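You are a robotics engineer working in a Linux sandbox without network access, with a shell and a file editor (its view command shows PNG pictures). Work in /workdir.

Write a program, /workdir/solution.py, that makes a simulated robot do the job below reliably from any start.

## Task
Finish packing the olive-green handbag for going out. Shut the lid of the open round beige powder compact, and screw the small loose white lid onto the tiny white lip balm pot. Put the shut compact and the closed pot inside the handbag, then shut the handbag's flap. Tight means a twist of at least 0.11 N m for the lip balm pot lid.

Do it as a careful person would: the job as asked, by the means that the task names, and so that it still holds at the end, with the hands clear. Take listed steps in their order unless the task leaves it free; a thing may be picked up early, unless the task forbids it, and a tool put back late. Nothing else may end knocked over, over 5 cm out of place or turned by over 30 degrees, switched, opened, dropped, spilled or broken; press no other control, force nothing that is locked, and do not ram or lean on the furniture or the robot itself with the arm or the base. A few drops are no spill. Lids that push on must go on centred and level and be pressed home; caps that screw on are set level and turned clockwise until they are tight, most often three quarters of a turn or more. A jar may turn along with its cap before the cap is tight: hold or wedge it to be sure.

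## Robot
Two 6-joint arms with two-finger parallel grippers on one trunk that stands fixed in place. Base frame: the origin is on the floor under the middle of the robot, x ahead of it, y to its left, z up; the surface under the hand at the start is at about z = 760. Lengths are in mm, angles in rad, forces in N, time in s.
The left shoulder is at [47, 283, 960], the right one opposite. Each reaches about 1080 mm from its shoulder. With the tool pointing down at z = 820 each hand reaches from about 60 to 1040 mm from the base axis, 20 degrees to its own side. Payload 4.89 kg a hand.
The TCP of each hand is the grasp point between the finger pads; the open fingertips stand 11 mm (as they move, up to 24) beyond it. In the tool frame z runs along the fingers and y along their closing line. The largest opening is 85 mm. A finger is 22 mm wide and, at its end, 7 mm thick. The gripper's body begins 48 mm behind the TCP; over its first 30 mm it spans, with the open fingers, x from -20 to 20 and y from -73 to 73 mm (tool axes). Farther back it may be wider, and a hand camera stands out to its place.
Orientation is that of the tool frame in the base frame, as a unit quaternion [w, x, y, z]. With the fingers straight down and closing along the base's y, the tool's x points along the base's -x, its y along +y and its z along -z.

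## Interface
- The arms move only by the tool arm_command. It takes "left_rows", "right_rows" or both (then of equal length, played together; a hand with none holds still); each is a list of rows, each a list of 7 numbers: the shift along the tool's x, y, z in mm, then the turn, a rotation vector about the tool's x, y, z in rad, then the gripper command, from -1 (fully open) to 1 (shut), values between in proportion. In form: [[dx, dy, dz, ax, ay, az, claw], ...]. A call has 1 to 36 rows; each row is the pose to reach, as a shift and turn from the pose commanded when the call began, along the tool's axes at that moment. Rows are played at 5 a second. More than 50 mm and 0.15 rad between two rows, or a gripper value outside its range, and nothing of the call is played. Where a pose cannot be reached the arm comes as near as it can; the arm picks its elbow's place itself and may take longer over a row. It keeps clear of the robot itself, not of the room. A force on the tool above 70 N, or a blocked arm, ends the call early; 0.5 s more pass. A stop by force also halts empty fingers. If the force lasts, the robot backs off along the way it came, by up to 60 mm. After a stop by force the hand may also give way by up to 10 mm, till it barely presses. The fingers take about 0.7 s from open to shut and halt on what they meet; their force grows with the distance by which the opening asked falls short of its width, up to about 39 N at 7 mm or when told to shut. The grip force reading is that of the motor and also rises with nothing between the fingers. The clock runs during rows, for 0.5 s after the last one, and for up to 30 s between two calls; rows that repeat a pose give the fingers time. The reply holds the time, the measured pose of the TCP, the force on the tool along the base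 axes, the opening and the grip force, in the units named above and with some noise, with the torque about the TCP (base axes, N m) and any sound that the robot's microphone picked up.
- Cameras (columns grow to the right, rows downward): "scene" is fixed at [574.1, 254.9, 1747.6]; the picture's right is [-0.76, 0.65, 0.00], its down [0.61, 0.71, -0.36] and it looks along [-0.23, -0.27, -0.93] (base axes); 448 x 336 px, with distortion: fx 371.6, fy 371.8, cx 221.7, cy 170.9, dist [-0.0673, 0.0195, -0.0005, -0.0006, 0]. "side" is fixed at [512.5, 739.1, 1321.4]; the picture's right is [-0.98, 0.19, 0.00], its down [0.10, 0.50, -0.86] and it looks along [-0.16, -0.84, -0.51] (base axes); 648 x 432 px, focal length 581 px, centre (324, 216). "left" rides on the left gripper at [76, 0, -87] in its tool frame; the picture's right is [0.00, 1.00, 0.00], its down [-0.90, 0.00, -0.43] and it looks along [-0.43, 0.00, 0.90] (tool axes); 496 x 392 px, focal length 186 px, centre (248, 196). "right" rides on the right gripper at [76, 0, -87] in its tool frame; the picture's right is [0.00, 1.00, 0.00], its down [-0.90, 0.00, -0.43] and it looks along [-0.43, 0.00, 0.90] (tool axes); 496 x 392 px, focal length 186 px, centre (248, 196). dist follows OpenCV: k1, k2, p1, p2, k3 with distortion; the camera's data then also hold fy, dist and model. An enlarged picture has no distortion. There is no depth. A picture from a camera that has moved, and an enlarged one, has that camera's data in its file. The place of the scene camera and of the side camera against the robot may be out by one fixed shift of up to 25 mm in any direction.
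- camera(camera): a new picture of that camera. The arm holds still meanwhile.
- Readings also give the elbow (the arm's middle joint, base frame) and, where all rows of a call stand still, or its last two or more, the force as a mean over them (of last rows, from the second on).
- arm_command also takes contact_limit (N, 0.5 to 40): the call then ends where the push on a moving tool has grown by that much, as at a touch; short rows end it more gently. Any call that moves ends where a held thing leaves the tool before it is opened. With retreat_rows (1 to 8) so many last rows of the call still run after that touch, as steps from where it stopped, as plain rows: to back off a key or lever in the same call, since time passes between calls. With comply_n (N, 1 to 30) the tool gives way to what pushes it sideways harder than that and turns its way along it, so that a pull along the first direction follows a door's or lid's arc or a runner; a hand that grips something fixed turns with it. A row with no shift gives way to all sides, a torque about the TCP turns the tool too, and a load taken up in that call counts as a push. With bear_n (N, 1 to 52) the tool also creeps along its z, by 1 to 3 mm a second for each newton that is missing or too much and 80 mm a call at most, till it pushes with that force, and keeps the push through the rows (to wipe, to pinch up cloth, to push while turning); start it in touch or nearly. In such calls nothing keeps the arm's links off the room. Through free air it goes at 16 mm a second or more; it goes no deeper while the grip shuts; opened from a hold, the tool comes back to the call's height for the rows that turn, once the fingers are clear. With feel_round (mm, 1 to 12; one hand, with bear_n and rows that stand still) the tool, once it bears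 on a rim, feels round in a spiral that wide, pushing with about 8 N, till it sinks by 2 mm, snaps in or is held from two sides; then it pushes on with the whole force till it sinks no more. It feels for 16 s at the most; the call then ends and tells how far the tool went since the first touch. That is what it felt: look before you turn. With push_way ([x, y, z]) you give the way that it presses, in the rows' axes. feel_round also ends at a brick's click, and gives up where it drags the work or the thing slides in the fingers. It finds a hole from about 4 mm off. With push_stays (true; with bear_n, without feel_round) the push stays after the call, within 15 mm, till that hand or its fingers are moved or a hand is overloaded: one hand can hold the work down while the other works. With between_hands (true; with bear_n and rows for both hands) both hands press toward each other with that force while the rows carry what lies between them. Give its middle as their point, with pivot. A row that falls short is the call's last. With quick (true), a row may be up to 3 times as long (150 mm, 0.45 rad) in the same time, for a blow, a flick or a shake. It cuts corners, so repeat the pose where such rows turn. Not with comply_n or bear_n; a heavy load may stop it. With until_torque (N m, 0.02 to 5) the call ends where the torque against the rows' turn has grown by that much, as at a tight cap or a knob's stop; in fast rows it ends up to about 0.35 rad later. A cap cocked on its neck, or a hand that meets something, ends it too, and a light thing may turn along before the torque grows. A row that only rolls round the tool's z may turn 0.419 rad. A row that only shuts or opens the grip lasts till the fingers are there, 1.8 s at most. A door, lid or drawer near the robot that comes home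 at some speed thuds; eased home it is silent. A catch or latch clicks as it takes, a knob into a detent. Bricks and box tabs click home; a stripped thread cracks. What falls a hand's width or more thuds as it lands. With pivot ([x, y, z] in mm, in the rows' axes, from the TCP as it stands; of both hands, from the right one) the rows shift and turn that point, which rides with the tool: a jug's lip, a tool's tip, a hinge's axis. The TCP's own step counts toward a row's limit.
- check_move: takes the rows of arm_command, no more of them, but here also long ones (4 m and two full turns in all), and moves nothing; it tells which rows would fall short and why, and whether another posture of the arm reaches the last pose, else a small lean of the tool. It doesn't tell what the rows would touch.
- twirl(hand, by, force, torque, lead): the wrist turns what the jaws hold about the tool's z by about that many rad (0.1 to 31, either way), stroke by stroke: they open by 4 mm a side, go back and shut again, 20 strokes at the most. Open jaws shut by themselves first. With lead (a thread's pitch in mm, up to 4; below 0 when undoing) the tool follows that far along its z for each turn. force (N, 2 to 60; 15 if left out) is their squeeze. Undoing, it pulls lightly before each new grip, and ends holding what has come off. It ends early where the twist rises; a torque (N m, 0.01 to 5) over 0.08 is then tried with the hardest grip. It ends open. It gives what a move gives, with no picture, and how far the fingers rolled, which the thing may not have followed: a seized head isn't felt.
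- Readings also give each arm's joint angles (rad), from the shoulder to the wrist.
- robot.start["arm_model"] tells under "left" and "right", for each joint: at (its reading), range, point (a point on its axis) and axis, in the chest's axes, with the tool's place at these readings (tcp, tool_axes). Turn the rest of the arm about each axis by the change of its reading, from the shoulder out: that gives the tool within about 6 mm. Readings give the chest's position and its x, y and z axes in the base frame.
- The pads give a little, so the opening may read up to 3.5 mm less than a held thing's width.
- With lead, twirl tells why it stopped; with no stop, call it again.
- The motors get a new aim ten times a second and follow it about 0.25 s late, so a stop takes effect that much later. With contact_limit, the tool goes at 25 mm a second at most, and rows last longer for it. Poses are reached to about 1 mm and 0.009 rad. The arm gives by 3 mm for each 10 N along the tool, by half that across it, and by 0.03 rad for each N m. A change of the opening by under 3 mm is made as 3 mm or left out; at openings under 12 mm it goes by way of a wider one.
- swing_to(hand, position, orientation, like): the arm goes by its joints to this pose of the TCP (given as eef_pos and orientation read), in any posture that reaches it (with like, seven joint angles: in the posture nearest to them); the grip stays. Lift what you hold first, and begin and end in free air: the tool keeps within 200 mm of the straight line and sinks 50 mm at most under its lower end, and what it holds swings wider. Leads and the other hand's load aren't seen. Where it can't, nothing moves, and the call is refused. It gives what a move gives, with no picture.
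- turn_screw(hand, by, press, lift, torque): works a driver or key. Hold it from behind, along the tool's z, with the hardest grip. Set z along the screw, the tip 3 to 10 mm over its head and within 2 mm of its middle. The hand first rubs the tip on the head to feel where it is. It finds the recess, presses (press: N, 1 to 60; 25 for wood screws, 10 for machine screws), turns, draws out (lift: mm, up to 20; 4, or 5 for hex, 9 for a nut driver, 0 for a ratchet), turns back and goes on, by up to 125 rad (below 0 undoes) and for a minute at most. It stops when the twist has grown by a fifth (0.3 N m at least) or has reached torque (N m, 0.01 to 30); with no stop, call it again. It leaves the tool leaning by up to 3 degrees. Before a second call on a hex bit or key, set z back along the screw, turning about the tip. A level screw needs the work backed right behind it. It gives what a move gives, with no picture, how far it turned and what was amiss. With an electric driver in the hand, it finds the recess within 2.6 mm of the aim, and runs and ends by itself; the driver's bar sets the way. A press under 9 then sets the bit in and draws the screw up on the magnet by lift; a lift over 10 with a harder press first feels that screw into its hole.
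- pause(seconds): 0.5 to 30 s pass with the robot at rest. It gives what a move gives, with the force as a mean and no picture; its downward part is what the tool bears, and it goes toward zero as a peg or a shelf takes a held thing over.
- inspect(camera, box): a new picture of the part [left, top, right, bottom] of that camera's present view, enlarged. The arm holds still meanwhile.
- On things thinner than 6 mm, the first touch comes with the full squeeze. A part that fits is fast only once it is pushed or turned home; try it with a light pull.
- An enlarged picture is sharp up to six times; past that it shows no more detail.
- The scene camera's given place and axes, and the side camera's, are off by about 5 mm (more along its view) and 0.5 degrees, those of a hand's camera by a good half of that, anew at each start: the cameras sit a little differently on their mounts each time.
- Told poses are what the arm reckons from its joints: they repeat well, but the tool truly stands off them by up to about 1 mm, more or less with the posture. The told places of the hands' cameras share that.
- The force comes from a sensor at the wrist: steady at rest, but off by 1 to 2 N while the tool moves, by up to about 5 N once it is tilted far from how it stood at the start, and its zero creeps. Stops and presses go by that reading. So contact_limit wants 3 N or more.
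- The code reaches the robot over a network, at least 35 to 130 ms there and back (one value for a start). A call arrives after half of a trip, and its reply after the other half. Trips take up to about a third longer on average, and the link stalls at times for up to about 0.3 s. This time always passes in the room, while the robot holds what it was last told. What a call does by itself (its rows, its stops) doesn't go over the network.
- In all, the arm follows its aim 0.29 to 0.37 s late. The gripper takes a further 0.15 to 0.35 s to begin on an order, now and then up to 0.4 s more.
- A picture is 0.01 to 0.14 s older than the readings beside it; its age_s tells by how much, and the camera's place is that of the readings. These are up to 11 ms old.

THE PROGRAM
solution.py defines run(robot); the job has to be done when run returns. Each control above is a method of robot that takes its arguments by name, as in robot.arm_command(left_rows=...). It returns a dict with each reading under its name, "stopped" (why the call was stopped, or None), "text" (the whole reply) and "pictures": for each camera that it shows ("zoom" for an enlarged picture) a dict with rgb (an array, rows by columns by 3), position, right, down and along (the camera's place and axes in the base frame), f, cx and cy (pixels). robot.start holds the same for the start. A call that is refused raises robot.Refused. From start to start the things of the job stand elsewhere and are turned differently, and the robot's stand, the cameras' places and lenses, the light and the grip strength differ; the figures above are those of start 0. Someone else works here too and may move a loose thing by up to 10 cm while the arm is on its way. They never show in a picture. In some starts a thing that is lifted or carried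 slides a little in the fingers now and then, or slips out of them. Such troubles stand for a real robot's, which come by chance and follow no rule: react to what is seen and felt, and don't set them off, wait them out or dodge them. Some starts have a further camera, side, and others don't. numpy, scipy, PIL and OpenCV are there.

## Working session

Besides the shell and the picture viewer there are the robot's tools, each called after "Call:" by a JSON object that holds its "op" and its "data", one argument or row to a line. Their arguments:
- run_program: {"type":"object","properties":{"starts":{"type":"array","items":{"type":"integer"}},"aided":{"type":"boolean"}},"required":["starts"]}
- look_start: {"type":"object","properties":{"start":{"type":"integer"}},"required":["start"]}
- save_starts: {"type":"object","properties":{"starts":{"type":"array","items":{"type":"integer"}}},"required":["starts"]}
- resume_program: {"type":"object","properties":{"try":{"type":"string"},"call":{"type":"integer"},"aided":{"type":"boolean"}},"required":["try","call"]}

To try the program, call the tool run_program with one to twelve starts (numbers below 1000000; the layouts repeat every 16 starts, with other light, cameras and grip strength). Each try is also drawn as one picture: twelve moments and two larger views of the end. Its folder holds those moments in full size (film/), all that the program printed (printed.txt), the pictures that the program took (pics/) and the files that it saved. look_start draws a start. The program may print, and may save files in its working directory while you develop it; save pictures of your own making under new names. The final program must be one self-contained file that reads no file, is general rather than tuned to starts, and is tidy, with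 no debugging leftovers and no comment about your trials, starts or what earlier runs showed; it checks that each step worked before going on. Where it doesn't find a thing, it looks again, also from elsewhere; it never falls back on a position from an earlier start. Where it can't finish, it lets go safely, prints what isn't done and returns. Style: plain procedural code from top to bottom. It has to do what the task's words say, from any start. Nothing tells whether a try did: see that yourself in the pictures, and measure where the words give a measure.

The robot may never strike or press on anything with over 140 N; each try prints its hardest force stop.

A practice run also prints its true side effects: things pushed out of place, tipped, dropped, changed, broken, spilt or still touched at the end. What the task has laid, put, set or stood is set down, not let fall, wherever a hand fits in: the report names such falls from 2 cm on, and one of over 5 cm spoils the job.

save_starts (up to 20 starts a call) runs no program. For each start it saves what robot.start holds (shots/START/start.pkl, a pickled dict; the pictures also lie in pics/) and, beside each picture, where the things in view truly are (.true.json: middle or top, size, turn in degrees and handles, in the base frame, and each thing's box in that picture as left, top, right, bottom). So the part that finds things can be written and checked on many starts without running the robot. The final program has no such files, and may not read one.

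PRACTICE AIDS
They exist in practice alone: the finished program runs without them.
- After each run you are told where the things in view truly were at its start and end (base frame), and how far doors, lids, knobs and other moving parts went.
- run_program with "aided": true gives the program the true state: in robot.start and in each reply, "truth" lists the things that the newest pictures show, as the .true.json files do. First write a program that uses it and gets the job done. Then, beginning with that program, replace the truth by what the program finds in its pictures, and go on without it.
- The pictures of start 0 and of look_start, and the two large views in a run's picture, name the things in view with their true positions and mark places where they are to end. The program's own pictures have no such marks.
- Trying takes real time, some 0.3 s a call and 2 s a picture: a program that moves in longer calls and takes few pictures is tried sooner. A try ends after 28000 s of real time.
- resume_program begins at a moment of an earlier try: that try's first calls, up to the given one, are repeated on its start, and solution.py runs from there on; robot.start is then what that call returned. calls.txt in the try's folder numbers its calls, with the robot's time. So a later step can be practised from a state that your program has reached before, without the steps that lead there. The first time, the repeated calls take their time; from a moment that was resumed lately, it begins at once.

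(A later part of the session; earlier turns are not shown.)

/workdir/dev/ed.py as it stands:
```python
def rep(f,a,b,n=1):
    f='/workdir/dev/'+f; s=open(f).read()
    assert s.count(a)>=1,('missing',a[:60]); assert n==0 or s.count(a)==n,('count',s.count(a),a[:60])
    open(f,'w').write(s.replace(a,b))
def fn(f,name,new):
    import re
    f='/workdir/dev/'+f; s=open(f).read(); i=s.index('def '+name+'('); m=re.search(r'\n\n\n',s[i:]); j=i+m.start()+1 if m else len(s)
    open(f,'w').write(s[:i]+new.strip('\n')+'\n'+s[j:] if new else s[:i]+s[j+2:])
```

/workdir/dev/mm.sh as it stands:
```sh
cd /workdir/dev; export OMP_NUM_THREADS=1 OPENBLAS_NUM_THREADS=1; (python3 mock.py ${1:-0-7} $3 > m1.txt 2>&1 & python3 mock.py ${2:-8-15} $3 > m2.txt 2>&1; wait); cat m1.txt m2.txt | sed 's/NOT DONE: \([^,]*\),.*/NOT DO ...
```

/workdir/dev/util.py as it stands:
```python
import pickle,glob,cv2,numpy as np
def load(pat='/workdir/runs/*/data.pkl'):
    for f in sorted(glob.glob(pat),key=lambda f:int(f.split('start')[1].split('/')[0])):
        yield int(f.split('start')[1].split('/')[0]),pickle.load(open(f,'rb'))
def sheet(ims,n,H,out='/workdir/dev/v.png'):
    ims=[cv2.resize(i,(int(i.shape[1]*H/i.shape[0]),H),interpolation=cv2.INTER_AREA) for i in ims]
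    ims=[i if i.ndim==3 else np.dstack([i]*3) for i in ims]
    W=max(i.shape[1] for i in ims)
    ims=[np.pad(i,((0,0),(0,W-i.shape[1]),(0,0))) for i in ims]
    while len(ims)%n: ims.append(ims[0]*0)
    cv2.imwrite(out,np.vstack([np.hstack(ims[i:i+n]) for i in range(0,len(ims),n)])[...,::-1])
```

```bash
cd /workdir; sed -n '/= shut_compact/,$p' $(ls -d runs/*/ | tail -1)log.txt | sed 's/  */ /g' | cut -c1-200 | awk '{print} /Setback/{exit}'
```

```text
===== shut_compact {'bag': '[571.9 171.5 760. 198.3 150. ]', 'open compact': '[ 406.8 -175.1 760. 221.9 99.8]', 'pot': '[ 311.9 -125.1 760. 0. 0. ]', 'lid': '[359.6 8.8 760. 0. 0. ]'}
#21 t18 l 3 ([ 472.6 -104.3 1200.5] R(yaw60 tilt0)) F [-0.2, -0.6, -0.5] Mz 0.01 o 0.0 
#22 t22 l 11 ([ 464.5 -227.1 890.8] R(yaw20 tilt0)) F [0.0, -0.5, -0.6] Mz 0.0 o 0.0 
 rec open compact ((0.65 [ 406.2 -174.1 760. 0. 0. ]))
 fit_compact_lid (view [ 406.2 -174.1 760. 0. 0. ]) -> (0.40 [ 406.2 -174.1 760. 222.2 100. ]) 0.1s
 look_closely (left open compact [ 406.8 -175.1 760. 221.9 99.8]) -> [ 406.2 -174.1 760. 222.2 100. ] 0.2s
#24 t27 l 18 ([ 396.9 -161.9 813. ] R(yaw20 tilt0)) F [0.3, -0.4, 0.0] Mz 0.02 o 0.0 
#25 t29 l 6 {'bear_n': 10} ([ 396.6 -161.9 805.3] R(yaw20 tilt0)) F [-1.4, 1.7, 11.2] Mz 0.01 o 0.0 click
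#26 t31 l 3 ([ 396.7 -162.1 870.7] R(yaw20 tilt0)) F [0.8, -1.2, -0.5] Mz -0.01 o 85.2 
 rec shut compact ((0.59 [ 407.7 -173.9 760. 0. 0. ]))
 look_closely (left shut compact [ 406.2 -174.1 760. 222.2 100. ]) -> [ 407.7 -173.9 760. 0. 0. ] 0.1s
===== screw_lid_on {'bag': '[571.9 171.5 760. 198.3 150. ]', 'pot': '[ 311.9 -125.1 760. 0. 0. ]', 'lid': '[359.6 8.8 760. 0. 0. ]', 'shut compact': '[ 407.7 -173.9 760. 0. 0. ]'}
 hand_to_turn (pot) -> (left) 0.0s
 plan_pick (lid (left) (0) -2.80) -> (left R(yaw121 tilt0)) 0.0s
#28 t34 l 3 ([ 396.7 -162. 870.7] R(yaw20 tilt0)) F [0.7, -1.0, -0.4] Mz 0.0 o 42.4 
#29 t38 l 17 ([359.5 8.5 855.9] R(yaw121 tilt0)) F [0.6, -1.5, -1.1] Mz 0.01 o 42.4 
 rec lid ((0.84 [360.2 9.8 760. 0. 0. ]))
 look_closely (left lid [359.6 8.8 760. 0. 0. ]) -> [360.2 9.8 760. 0. 0. ] 0.1s
#31 t42 l 6 {'contact_limit': 8} ([360.7 10. 786.9] R(yaw121 tilt0)) F [-0.1, 0.2, -0.5] Mz 0.02 o 42.4 
#32 t44 l 1 ([360.6 10.1 785.8] R(yaw121 tilt0)) F [0.0, -0.4, -0.8] Mz 0.02 o 42.4 
#33 t46 l 3 ([360.5 10.1 785.8] R(yaw121 tilt0)) F [0.1, -0.9, -0.2] Mz 0.01 o 26.8 
#34 t48 l 5 ([359.6 9.4 856.7] R(yaw121 tilt0)) F [0.0, 0.1, -0.2] Mz 0.0 o 26.8 
#35 t51 l 7 ([ 312.4 -125.3 864.9] R(yaw111 tilt0)) F [0.4, -0.6, -0.1] Mz 0.01 o 26.8 
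 rec pot ((0.56 [ 312.2 -124.2 760. 0. 0. ]))
 look_closely (left pot [ 311.9 -125.1 760. 0. 0. ]) -> [ 312.2 -124.2 760. 0. 0. ] 0.2s
 fit lid [ 312.2 -125.6 839.1 0. 0. ] (0.50 [ 312.1 -124.3 838.6 0. 0. ])
 fit lid [ 312.2 -125.6 839.1 0. 0. ] (0.49 [ 312.1 -124.3 838.6 0. 0. ])
#38 t52 l 2 ([ 312.5 -125.8 817.9] R(yaw111 tilt0)) F [-0.8, -0.5, -0.2] Mz 0.02 o 26.8 
#39 t54 l 1 ([ 312.5 -124.3 810.6] R(yaw111 tilt0)) F [-0.3, -0.3, -0.1] Mz 0.02 o 26.8 
#40 t56 l 8 {'bear_n': 10} ([ 313. -125.4 803.4] R(yaw111 tilt0)) F [-1.1, 1.2, 9.9] Mz 0.02 o 26.8 
#41 t64 l 34 {'bear_n': 10, 'until_torque': 0.25} ([ 313.5 -124.9 800.5] R(yaw162 tilt0)) F [-0.2, -0.5, 9.0] Mz 0.02 o 26.8 
#42 t67 l 3 ([ 313.5 -124.9 800.7] R(yaw162 tilt0)) F [-0.5, -0.8, -0.8] Mz 0.02 o 42.0 
#43 t68 l 3 ([ 313. -123.9 850.9] R(yaw162 tilt0)) F [0.2, -1.2, -0.2] Mz 0.0 o 42.0 
 rec closed pot ((0.62 [ 313.2 -124.8 760. 0. 0. ]))
 look_closely (left closed pot [ 312.2 -124.2 760. 0. 0. ]) -> [ 313.2 -124.8 760. 0. 0. ] 0.1s
===== tighten_lid {'bag': '[571.9 171.5 760. 198.3 150. ]', 'shut compact': '[ 407.7 -173.9 760. 0. 0. ]', 'closed pot': '[ 313.2 -124.8 760. 0. 0. ]'}
 hand_to_turn (closed pot) -> (left) 0.0s
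#45 t71 l 3 ([ 313. -124. 850.8] R(yaw162 tilt0)) F [0.2, -1.2, -0.3] Mz 0.0 o 9.6 
#46 t76 l 19 ([ 313.5 -124.2 854.8] R(yaw-80 tilt0)) F [-0.5, -0.5, -0.3] Mz 0.01 o 9.6 
 rec closed pot ((0.71 [ 313.1 -124.6 760. 0. 0. ]))
 look_closely (left closed pot [ 313.2 -124.8 760. 0. 0. ]) -> [ 313.1 -124.6 760. 0. 0. ] 0.1s
#48 t78 l 2 ([ 313.1 -125.2 819.8] R(yaw-80 tilt0)) F [-0.5, -0.9, 0.3] Mz 0.01 o 9.6 
#49 t79 l 1 ([ 312.8 -123.8 812.4] R(yaw-80 tilt0)) F [0.1, -0.3, -0.2] Mz 0.01 o 9.6 
#50 t81 l 4 {'bear_n': 10} ([ 313.3 -124.6 809.8] R(yaw-80 tilt0)) F [-1.2, 1.5, 11.3] Mz 0.01 o 9.6 
#51 t94 l 33 {'bear_n': 44, 'until_torque': 0.25} ([ 315.3 -128.2 808.8] R(yaw-125 tilt1)) F [-0.1, -0.3, 44.1] Mz 0.02 o 8.8 
#52 t96 l 33 {'bear_n': 48, 'until_torque': 0.16} ([ 315.6 -128.6 810. ] R(yaw-127 tilt1)) F [-0.4, -0.4, 2.2] Mz 0.01 o 8.0 stopped in row 10 (left hand): the torque grew by the amount asked; the com
#53 t98 l 3 ([ 315.6 -128.5 863.4] R(yaw-127 tilt1)) F [-0.5, -0.7, -1.3] Mz 0.01 o 8.4 
 rec closed pot ((0.62 [ 315.9 -129.2 760. 0. 0. ]))
 look_closely (left closed pot [ 313.1 -124.6 760. 0. 0. ]) -> [ 315.9 -129.2 760. 0. 0. ] 0.1s
===== pack_compact {'bag': '[571.9 171.5 760. 198.3 150. ]', 'shut compact': '[ 407.7 -173.9 760. 0. 0. ]', 'closed pot': '[ 315.9 -129.2 760. 0. 0. ]'}
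 plan_packing (load[ 0. 0. 23.] -1) -> (-11.97 left -1 ([611. 183.1 953. ] R(yaw-71 tilt1)) ([599.4 183.1 798.8] R(yaw-71 tilt1))) 0.8s
 plan_pick (shut compact (left) (0) 1.07) -> (left R(yaw-82 tilt0)) 0.2s
#55 t102 l 9 ([ 408.1 -173.7 852.9] R(yaw-82 tilt0)) F [0.2, -0.5, -0.6] Mz 0.01 o 8.4 
#56 t105 l 3 ([ 408.2 -173.7 853. ] R(yaw-82 tilt0)) F [0.0, -0.7, -0.7] Mz 0.01 o 84.8 
 rec shut compact ((0.51 [ 407.1 -174.5 760. 0. 0. ]))
 look_closely (left shut compact [ 407.7 -173.9 760. 0. 0. ]) -> [ 407.1 -174.5 760. 0. 0. ] 0.1s
#58 t109 l 6 {'contact_limit': 8} ([ 406.7 -174. 783.2] R(yaw-82 tilt0)) F [-0.2, -0.4, 0.1] Mz 0.01 o 84.8 
#59 t110 l 1 ([ 407.5 -174.5 783.1] R(yaw-82 tilt0)) F [-0.2, -0.7, 0.1] Mz 0.01 o 84.8 
#60 t112 l 3 ([ 407.5 -174.6 783.3] R(yaw-82 tilt0)) F [-0.7, -0.6, 2.4] Mz 0.01 o 68.0 
#61 t114 l 5 ([ 406.7 -175. 852.3] R(yaw-82 tilt0)) F [-0.6, -0.5, -1.6] Mz 0.01 o 68.0 
#62 t119 l 17 ([612.5 181.6 953.5] R(yaw-72 tilt1)) F [-0.7, -0.1, -1.3] Mz 0.0 o 67.2 
 fit shut compact [612.7 181.5 930.2 0. 0. ] (0.49 [612.3 183.4 928.6 0. 0. ])
 fit shut compact [612.7 181.5 930.2 0. 0. ] (0.49 [612.2 183.4 928.6 0. 0. ])
 fit bag [571.9 171.5 760. 198.3 150. ] (0.24 [572.3 171.4 760. 198.6 150. ])
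Setback: the bag is not where it was
```

```bash
cd /workdir; tail -42 $(ls -d runs/*/ | tail -1)log.txt | sed 's/  */ /g' | grep -v -e rec -e plan_p| cut -c1-180; grep -h -o "stopped in.*" runs/016*/log.txt | sort | uniq | cut -c1-400; cat > dev/vw.py <<'E'
# vw.py run ncols height calls...
import sys,pickle,glob
from util import *
import sol as S
V=pickle.load(open(glob.glob('/workdir/runs/'+sys.argv[1]+'/views.pkl')[0],'rb'))
want=set()
for a in sys.argv[4:]:
    lo,_,hi=a.partition('-'); want|=set(range(int(lo),int(hi or lo)+1))
ims=[]
for v in V:
    if v['call'] in want:
        im=v['rgb'].copy(); cv2.putText(im,str(v['call']),(5,25),0,.8,(255,255,0),2); ims.append(im)
sheet(ims,int(sys.argv[2]),int(sys.argv[3]))
E
cd dev; python3 vw.py 016_start0 4 330 23 27 36 37 44 57 63 64
```

```text
 look_closely (left shut compact [ 449.4 -292.6 760. 0. 0. ]) -> [ 450.2 -291.8 760. 0. 0. ] 0.1s
#116 t221 l 6 {'contact_limit': 8} ([ 450. -292.1 783.5] R(yaw-109 tilt0)) F [-0.5, -0.4, -0.7] Mz 0.02 o 85.2 
#117 t223 l 1 ([ 450.4 -292.1 782.4] R(yaw-109 tilt0)) F [-0.2, -1.3, -0.1] Mz 0.02 o 85.2 
#118 t225 l 3 ([ 450.4 -292.1 782.7] R(yaw-109 tilt0)) F [-0.2, -1.2, -0.4] Mz 0.03 o 67.6 
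#119 t227 l 5 ([ 450.4 -291.7 852.7] R(yaw-108 tilt0)) F [-0.9, -0.8, -0.8] Mz 0.0 o 67.6 
#120 t233 l 21 ([609.9 178.6 955.3] R(yaw-72 tilt1)) F [-0.4, -0.2, -1.5] Mz 0.01 o 67.6 
 fit shut compact [610.2 179. 932.6 0. 0. ] (0.60 [609.8 180.3 934.3 0. 0. ])
 fit shut compact [610.2 179. 932.6 0. 0. ] (0.60 [609.8 180.3 934.3 0. 0. ])
 fit bag [572.8 171.7 760. 198.3 150. ] (0.27 [572.8 171.4 760. 198.2 150. ])
#123 t235 l 3 ([609.3 181.9 950.4] R(yaw-72 tilt2)) F [-0.3, -1.0, -0.5] Mz 0.02 o 67.6 
#124 t242 l 26 {'contact_limit': 4} ([603.3 181.4 820.8] R(yaw-72 tilt2)) F [-0.6, -0.9, -1.3] Mz 0.02 o 67.6 stopped in row 24 (left hand): the force on the tool changed by as muc
#125 t244 l 3 ([603.3 181.4 821. ] R(yaw-72 tilt2)) F [-0.7, -1.0, -0.6] Mz 0.02 o 75.2 
#126 t247 l 9 ([609.4 181.7 950.8] R(yaw-72 tilt2)) F [-0.5, -0.6, -0.4] Mz 0.01 o 75.2 
===== pack_pot {'bag': '[572.8 171.4 760. 198.2 150. ]', 'closed pot': '[ 314.7 -130.3 760. 0. 0. ]'}
#127 t250 l 3 ([609.4 181.7 950.8] R(yaw-72 tilt2)) F [-0.4, -0.6, -0.3] Mz 0.0 o 42.4 
#128 t254 l 16 ([ 313.2 -129.2 865.3] R(yaw-121 tilt0)) F [-0.1, -1.2, -0.1] Mz 0.01 o 42.4 
 look_closely (left closed pot [ 314.7 -130.3 760. 0. 0. ]) -> [ 315.9 -129.1 760. 0. 0. ] 0.1s
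#130 t258 l 6 {'contact_limit': 8} ([ 316.5 -129.3 793.4] R(yaw-121 tilt0)) F [0.1, -0.6, 0.0] Mz 0.03 o 42.4 
#131 t259 l 1 ([ 315.9 -129.1 793.8] R(yaw-121 tilt0)) F [-0.8, -1.0, 0.0] Mz 0.02 o 42.4 
#132 t262 l 3 ([ 315.9 -129.2 793.8] R(yaw-121 tilt0)) F [-0.9, -1.1, 0.0] Mz 0.01 o 26.8 
#133 t264 l 5 ([ 315.7 -129. 864.4] R(yaw-121 tilt0)) F [0.0, -1.3, -1.4] Mz 0.0 o 26.8 
#134 t268 l 16 ([570.6 195.2 962.5] R(yaw-69 tilt0)) F [0.0, -1.0, -0.9] Mz 0.01 o 26.8 
 fit closed pot [570.7 195.1 928.7 0. 0. ] (0.53 [570.4 195.6 929.8 0. 0. ])
 fit closed pot [570.7 195.1 928.7 0. 0. ] (0.53 [570.4 195.6 929.8 0. 0. ])
 fit bag [572.8 171.4 760. 198.2 150. ] (0.27 [573.1 171. 760. 198. 150. ])
#137 t271 l 3 ([563.9 162.8 963.3] R(yaw-72 tilt0)) F [-0.6, -0.2, -0.8] Mz 0.01 o 26.8 
#138 t278 l 28 {'contact_limit': 4} ([545.9 164.5 822.6] R(yaw-72 tilt0)) F [-0.3, 0.1, -0.4] Mz 0.01 o 26.8 stopped in row 26 (left hand): the force on the tool changed by as much
#139 t280 l 3 ([545.9 164.4 822.8] R(yaw-72 tilt0)) F [-0.2, -0.4, -0.7] Mz 0.0 o 33.6 
#140 t283 l 10 ([563.5 162.9 962.9] R(yaw-72 tilt0)) F [-0.2, -1.4, -0.3] Mz 0.0 o 33.6 
===== shut_flap {'bag': '[573.1 171. 760. 198. 150. ]'}
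#141 t285 l 3 ([563.6 162.9 962.9] R(yaw-72 tilt0)) F [-0.4, -1.2, -0.2] Mz 0.0 o 0.0 
#142 t289 l 12 ([ 623.8 14. 1035.5] R(yaw-70 tilt0)) F [-0.1, -0.8, 0.0] Mz 0.01 o 0.0 
#143 t295 l 26 ([ 583.5 140.1 1010.4] R(yaw-70 tilt0)) F [-0.2, -1.0, -0.5] Mz 0.02 o 0.0 click
#144 t297 l 5 ([ 582.8 140.3 1130.8] R(yaw-70 tilt0)) F [-0.4, -0.8, -0.8] Mz 0.0 o 0.0 
#145 t302 l 21 ([ 339.1 619.5 1229.7] R(yaw58 tilt0)) F [-0.2, -0.9, -0.2] Mz 0.01 o 0.0 
The handbag is packed and shut.
stopped in row 10 (left hand): the force on the tool changed by as much as was asked; the commanded pose now lies on the row's line, as far along as the tool got 
stopped in row 10 (left hand): the torque grew by the amount asked; the commanded pose is now the measured one 
stopped in row 24 (left hand): the force on the tool changed by as much as was asked; the commanded pose now lies on the row's line, as far along as the tool got 
stopped in row 26 (left hand): the force on the tool changed by as much as was asked; the commanded pose now lies on the row's line, as far along as the tool got 
```

View /workdir/dev/v.png

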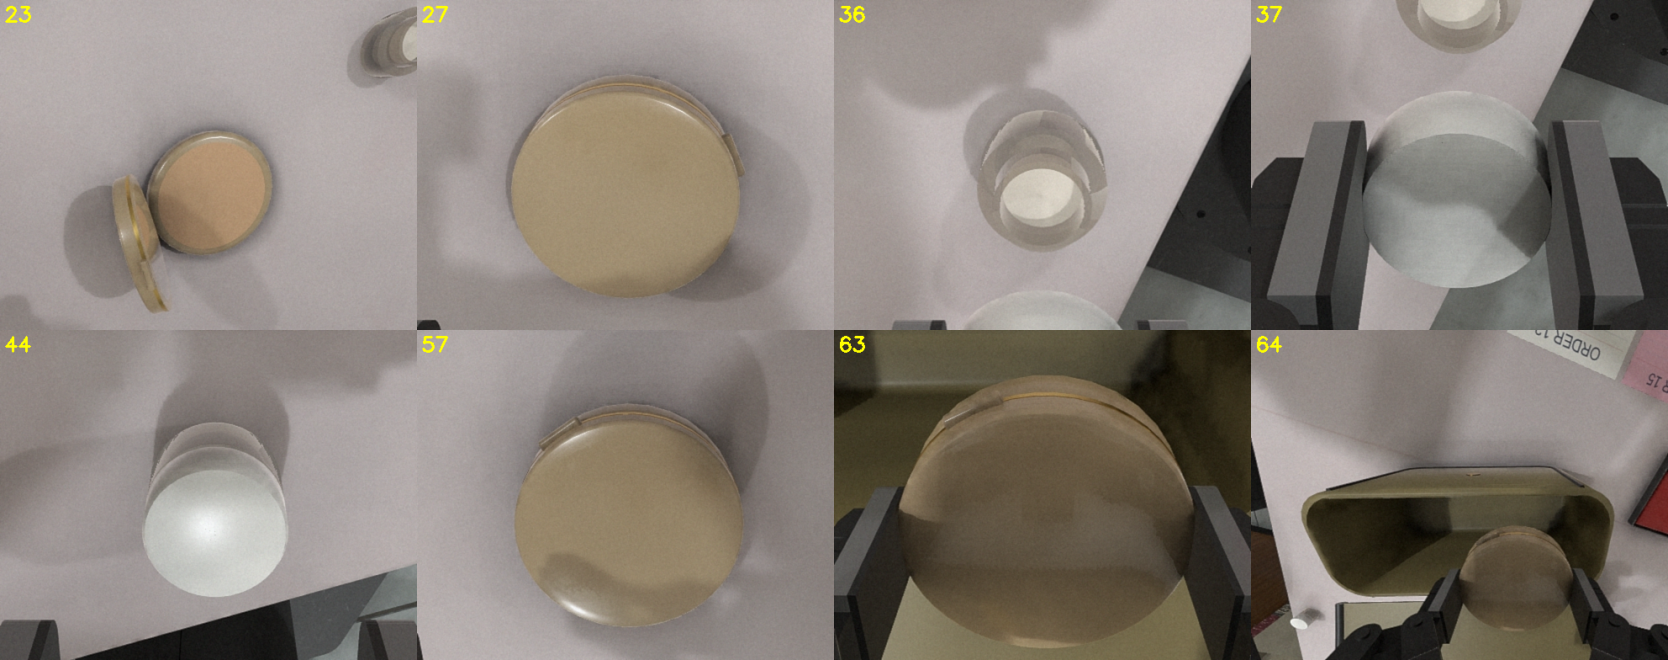

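```bash
cd /workdir/dev; ls; cat mk.sh; cat p1.py
```

```text
base.py
cal.pkl
cal.py
collect.py
dat.py
dbg.py
ed.py
geo.py
ins.py
m.py
m1.txt
m2.txt
m_left.png
m_right.png
m_scene.png
m_side.png
mk.sh
mm.sh
mock.py
mont.py
p1.py
p2.py
p3.py
p4.py
sol.py
summ.py
t.py
truth.py
tv.py
util.py
v.png
v2.png
vis.py
vw.py
#!/bin/bash
cd /workdir/dev; cat p1.py p2.py p3.py p4.py > sol.py
if [ "$1" = final ]; then cp sol.py ../solution.py; else cat sol.py dbg.py > ../solution.py; fi
python3 -c "import sys; sys.path.insert(0,'/workdir'); import solution"; wc -l sol.py
"""Pack the handbag: shut the compact, screw the lid on the pot, put both in, shut the flap.

Lengths are in mm and angles in rad. The place of a thing is (x, y, z of its foot, yaw, hinge angle).
A hinged thing's own y points to its hinge. Things are found by fitting their outlines to the
edges in the hand cameras' pictures, and every move is checked against a model of what was found.
"""
import itertools
from types import SimpleNamespace

import cv2
import numpy as np
from scipy.spatial.transform import Rotation as Rot

TABLE = 760.0
UP = np.array([0.0, 0.0, 1.0])
SIDE = {"right": 1, "left": -1}
RNG = np.random.default_rng(0)

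# Radius and height of the round things.
SIZE = {"lid": (13.5, 11), "pot": (13.5, 22.5), "closed pot": (13.5, 25.5),
        "open compact": (34, 12), "shut compact": (34, 21)}
# Their visible circles: radius, height, middle of the arc (0 faces the camera), half its span.
RINGS = {
    "lid": [(13.1, 10.8, 0, np.pi), (13.4, 0.8, 0, 1.2)],
    "pot": [(8.3, 22.4, 0, np.pi), (8.3, 14.5, np.pi, 1.2), (9.7, 22.3, 0, 1.4),
            (13.4, 14.5, 2.0, 0.6), (13.4, 14.5, -2.0, 0.6), (12.9, 1.2, 0, 1.1)],
    "closed pot": [(13.1, 25.3, 0, np.pi), (13.4, 15.3, 0, 1.2), (12.9, 1.2, 0, 1.1)],
    "open compact": [(29, 12.6, 0, np.pi), (33.8, 10, np.pi, 1.4), (34, 4, 0, 1.4)],
    "shut compact": [(33.8, 19.5, np.pi, 1.5), (34, 4, 0, 1.5)],
}
# The match of those circles from which a thing counts as seen.
SURE = {"lid": 0.6, "pot": 0.38, "closed pot": 0.45, "open compact": 0.45, "shut compact": 0.45}
# The fingers' opening on the way to a thing, and the height of their tips over its foot as they grip.
OPENING = {"lid": 42, "pot": 42, "closed pot": 42, "open compact": 85, "shut compact": 85}
GRIP_HEIGHT = {"lid": 2.5, "pot": 3, "closed pot": 10, "open compact": 2.5, "shut compact": 6}
TILTS = range(-50, 51, 10)
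COMPACT_HINGE = (33.5, 12)
BAG_FLOOR = 6
BAG_HINGE = (48.5, 143)
FLAP_OPEN = np.radians(150)

MOUNT = np.array([76, 0, -87.2])
MOUNT_AXES = np.array([[0, 1, 0], [-0.9027, 0, -0.4303], [-0.4303, 0, 0.9027]]).T
WORKSPACE = np.array([[270, -500, TABLE], [730, 520, TABLE + 500]])
DETOURS = [rise * UP for rise in (0, 50, 110, 180, 270)] + [
    np.array([out * np.cos(a), out * np.sin(a), rise]) for a in np.arange(8) * np.pi / 4 for out in (90, 210) for rise in (0, 110)]
CELL = 2
GRID = np.stack(np.meshgrid(np.arange(150, 850, CELL), np.arange(-650, 650, CELL), [TABLE], indexing="ij"), -1)[:, :, 0]

state = SimpleNamespace()


class Setback(Exception):
    """A step did not go as it should; the program looks round anew and tries it again."""


# ---------------------------------------------------------------- outlines

def dashes(points):
    return np.stack([points[:-1], points[1:]], 1)


def line(a, b, count):
    return dashes(np.linspace(a, b, count + 1))


def arc(radius, z, middle, half, count=None):
    a = middle + np.linspace(-half, half, (count or int(13 * half)) + 1)
    radius = radius / np.cos((a[1] - a[0]) / 2)
    return dashes(np.c_[radius * np.cos(a), radius * np.sin(a), np.full(len(a), z)])


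def placed(points, places, hinge=None):
    """Points of a thing, or of its hinged part as it lies when shut, at each of these places."""
    x, y, z = np.moveaxis(np.asarray(points, float), -1, 0)
    px, py, pz, yaw, angle = np.reshape(np.transpose(places), (5, -1) + (1,) * x.ndim)
    if hinge:
        y, z = hinge[0] + y * np.cos(angle) + z * np.sin(angle), hinge[1] - y * np.sin(angle) + z * np.cos(angle)
    return np.stack([px + x * np.cos(yaw) - y * np.sin(yaw), py + x * np.sin(yaw) + y * np.cos(yaw), pz + z], -1)


def rounded_rim(inset):
    quarter = np.vstack([line((0, 47.5 - inset, 140), (87.5, 47.5 - inset, 140), 6),
                         arc(30 - inset, 140, np.pi / 4, np.pi / 4, 5) + [87.5, 17.5, 0],
                         line((117.5 - inset, 0, 140), (117.5 - inset, 17.5, 140), 3)])
    return np.vstack([quarter * [sx, sy, 1] for sx in (1, -1) for sy in (1, -1)])


BAG_RIM = np.vstack([rounded_rim(0), rounded_rim(4.6)])
FLAP_TRIM = np.vstack([line(a, b, count) * [sx, 1, 1] for sx in (1, -1) for a, b, count in (
    ((113.5, -3, 0), (113.5, -85, 0), 7), ((113.5, -101.5, -8), (113.5, -101.5, -55), 3),
    ((0, -101, -90), (80, -101, -90), 5))])
COMPACT_LID = np.vstack([arc(r, z, 0, np.pi) - [0, 33.5, 0] for r, z in ((29, -0.4), (34.1, 0), (33.3, 8.2))])
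FINGER_PAD = np.vstack([line((11, 49.32, -25), (11, 49.32, 4), 14), line((11, 44.27, -25), (11, 44.27, 4), 14),
                        line((11, 44.5, -26.77), (11, 48.5, -26.77), 6), line((-11, 42.72, -18), (-11, 42.72, 3), 12),
                        line((8.5, 43.8, 10.85), (8.5, 47.3, 10.85), 10), line((6, 42.84, 11), (-5, 42.84, 11), 8)])


def outline(name, places, eye):
    """The dashes that a camera at eye sees of a thing at each of these places."""
    if name == "bag":
        trim = placed(FLAP_TRIM, places, BAG_HINGE)
        across = np.cross(trim[:, :, 1:] - trim[:, :, :1], trim - eye)
        across *= 3.6 / np.linalg.norm(across, axis=-1, keepdims=True)
        return np.concatenate([placed(BAG_RIM, places), trim + across, trim - across], 1)
    if name == "compact lid":
        return placed(COMPACT_LID, places, COMPACT_HINGE)
    facing = np.array(places)
    facing[:, 3] = np.arctan2(eye[1] - facing[:, 1], eye[0] - facing[:, 0])
    return placed(np.vstack([arc(*ring) for ring in RINGS[name]]), facing)


# ---------------------------------------------------------------- pictures

def project(view, points):
    d = (points - view["eye"]) @ view["axes"]
    return view["centre"] + view["f"] * d[..., :2] / np.maximum(d[..., 2:], 1)


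def sample(image, pixels):
    rows = pixels.reshape(-1, pixels.shape[-2], 2).astype(np.float32)
    return cv2.remap(image, rows, None, cv2.INTER_LINEAR).reshape(*pixels.shape[:-1], -1)


def log_colours(view):
    return cv2.GaussianBlur(np.log(view["rgb"].astype(np.float32) + 12), (0, 0), 1.1)


def tints(view):
    """Red over green and green over blue, which shade hardly changes."""
    return -np.diff(log_colours(view), axis=2)


def edges(view, blur):
    """Crisp edges of any contrast, as the cosine and sine of twice their direction."""
    if "edges" not in view:
        gy, gx = np.gradient(log_colours(view), axis=(0, 1))
        field = np.dstack([(gx * gx - gy * gy).sum(2), 2 * (gx * gy).sum(2)])
        power = np.linalg.norm(field, axis=2)
        level = 0.5 * power + 1.5 * cv2.GaussianBlur(power, (0, 0), 3) + 6 * np.median(power) + 1e-5
        view["edges"] = {0: field / level[..., None]}
    if blur not in view["edges"]:
        view["edges"][blur] = cv2.GaussianBlur(view["edges"][0], (0, 0), blur)
    return view["edges"][blur]


def match(view, outlines, blur=0):
    """How well each outline lies on edges: about 1 at best, about 0 by chance."""
    ends = project(view, outlines)
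    dx, dy = np.moveaxis(ends[..., 1, :] - ends[..., 0, :], -1, 0)
    edge = sample(edges(view, blur), (ends[..., 0, :] + ends[..., 1, :]) / 2)
    return ((edge[..., 0] * (dy * dy - dx * dx) - 2 * edge[..., 1] * dx * dy) / (dx * dx + dy * dy + 1e-9)).mean(-1)


def climb(score, guess, spread, blurs, count=160):
    """Maximise score(candidates, blur) by sampling ever closer round the best candidates."""
    mean, cov = np.array(guess, float), np.diag(np.square(spread))
    for blur in np.repeat(blurs, 3):
        candidates = np.vstack([mean, RNG.multivariate_normal(mean, cov, count)])
        best = candidates[np.argsort(-score(candidates, blur))[:count // 10]]
        cov = 0.25 * cov + 0.75 * (best - mean).T @ (best - mean) / len(best)
        mean = best.mean(0)
    return float(score(mean[None], 0)[0]), mean


def fit(view, name, guess, spread, blurs=(2, 1, 0)):
    return climb(lambda places, blur: match(view, outline(name, places, view["eye"]), blur), guess, spread, blurs)


def fit_mount(views):
    """The camera's shift and turn on its mount, from pictures of the two open fingers."""
    spread = np.array([2.5, 2.5, 3.5, 0.004, 0.004, 0.004])

    def score(errors, blur):
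        turns = Rot.from_rotvec(errors[:, 3:]).as_matrix()[:, None]
        pads = [MOUNT + (FINGER_PAD * [1, sy, 1] - MOUNT - errors[:, None, None, :3]) @ turns for sy in (-1, 1)]
        likely = 1 - 0.002 * ((errors / spread) ** 2).sum(1)
        return likely * sum(match(view, pad, blur) for view, pad in zip(views, pads)) / 2

    return max((climb(score, np.zeros(6), spread, (16, 8, 4, 2, 1, 1, 0, 0), 240) for _ in range(2)), key=lambda f: f[0])


def candidates(view, name, middle, reach, count):
    """The best fits, as (score, place), of a round thing within reach of middle."""
    step = np.linalg.norm(view["eye"] - middle[:3]) / view["f"] * 2.5
    span = np.arange(-reach, reach, step)
    places = np.array(np.meshgrid(middle[0] + span, middle[1] + span, middle[2], 0, 0)).reshape(5, -1).T
    scores = np.concatenate([match(view, outline(name, part, view["eye"])[:, ::3], 1)
                             for part in np.array_split(places, len(places) // 2000 + 1)])
    fits = []
    for _ in range(count):
        peak = places[scores.argmax()]
        scores[np.linalg.norm(places - peak, axis=1) < 4 * step] = -1
        fits.append(fit(view, name, peak, [step / 2, step / 2, 0, 0, 0], (1, 0)))
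    return sorted(fits, key=lambda f: -f[0])


def fit_compact_lid(view, place):
    """Where the open compact's hinge is and how far its lid stands open."""
    places = np.array(np.meshgrid(*place[:3], np.arange(0, 2 * np.pi, 0.03), np.arange(1.4, 2.15, 0.05))).reshape(5, -1).T
    best = places[np.argsort(-match(view, outline("compact lid", places, None)[:, ::2], 2))[:12:3]]
    return max((fit(view, "compact lid", p, [0, 0, 0, 0.03, 0.03], (1, 0)) for p in best), key=lambda f: f[0])


def fit_bag(view, table_tint):
    """The bag's rough place: its outline fitted, at every yaw, on the largest olive patch."""
    tint = tints(view) - table_tint
    olive = (tint[..., 1] > 0.15) & (tint[..., 1] < 0.6) & (tint[..., 0] > -0.15) & (tint[..., 0] < 0.09)
    count, labels, stats, middles = cv2.connectedComponentsWithStats(
        cv2.morphologyEx(olive.astype(np.uint8), cv2.MORPH_CLOSE, np.ones((9, 9))))
    if count < 2:
        return 0.0, None
    patch = 1 + stats[1:, cv2.CC_STAT_AREA].argmax()
    mask = cv2.GaussianBlur((labels == patch).astype(np.float32), (0, 0), 4)
    ray = view["axes"] @ [*(middles[patch] - view["centre"]) / view["f"], 1]
    x, y, _ = view["eye"] + ray * (TABLE + 140 - view["eye"][2]) / ray[2]

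    def score(places, blur):
        lines = outline("bag", places, view["eye"])[:, ::2]
        return match(view, lines, blur) + 0.1 * blur * np.minimum(sample(mask, project(view, lines[:, :, 0])), 0.4).mean((1, 2))

    return max((climb(score, [x + 45 * np.sin(yaw), y - 45 * np.cos(yaw), TABLE, yaw, FLAP_OPEN],
                      [25, 25, 0, 0.25, 0], (6, 3, 1), 100) for yaw in np.arange(12) * np.pi / 6), key=lambda f: f[0])
```

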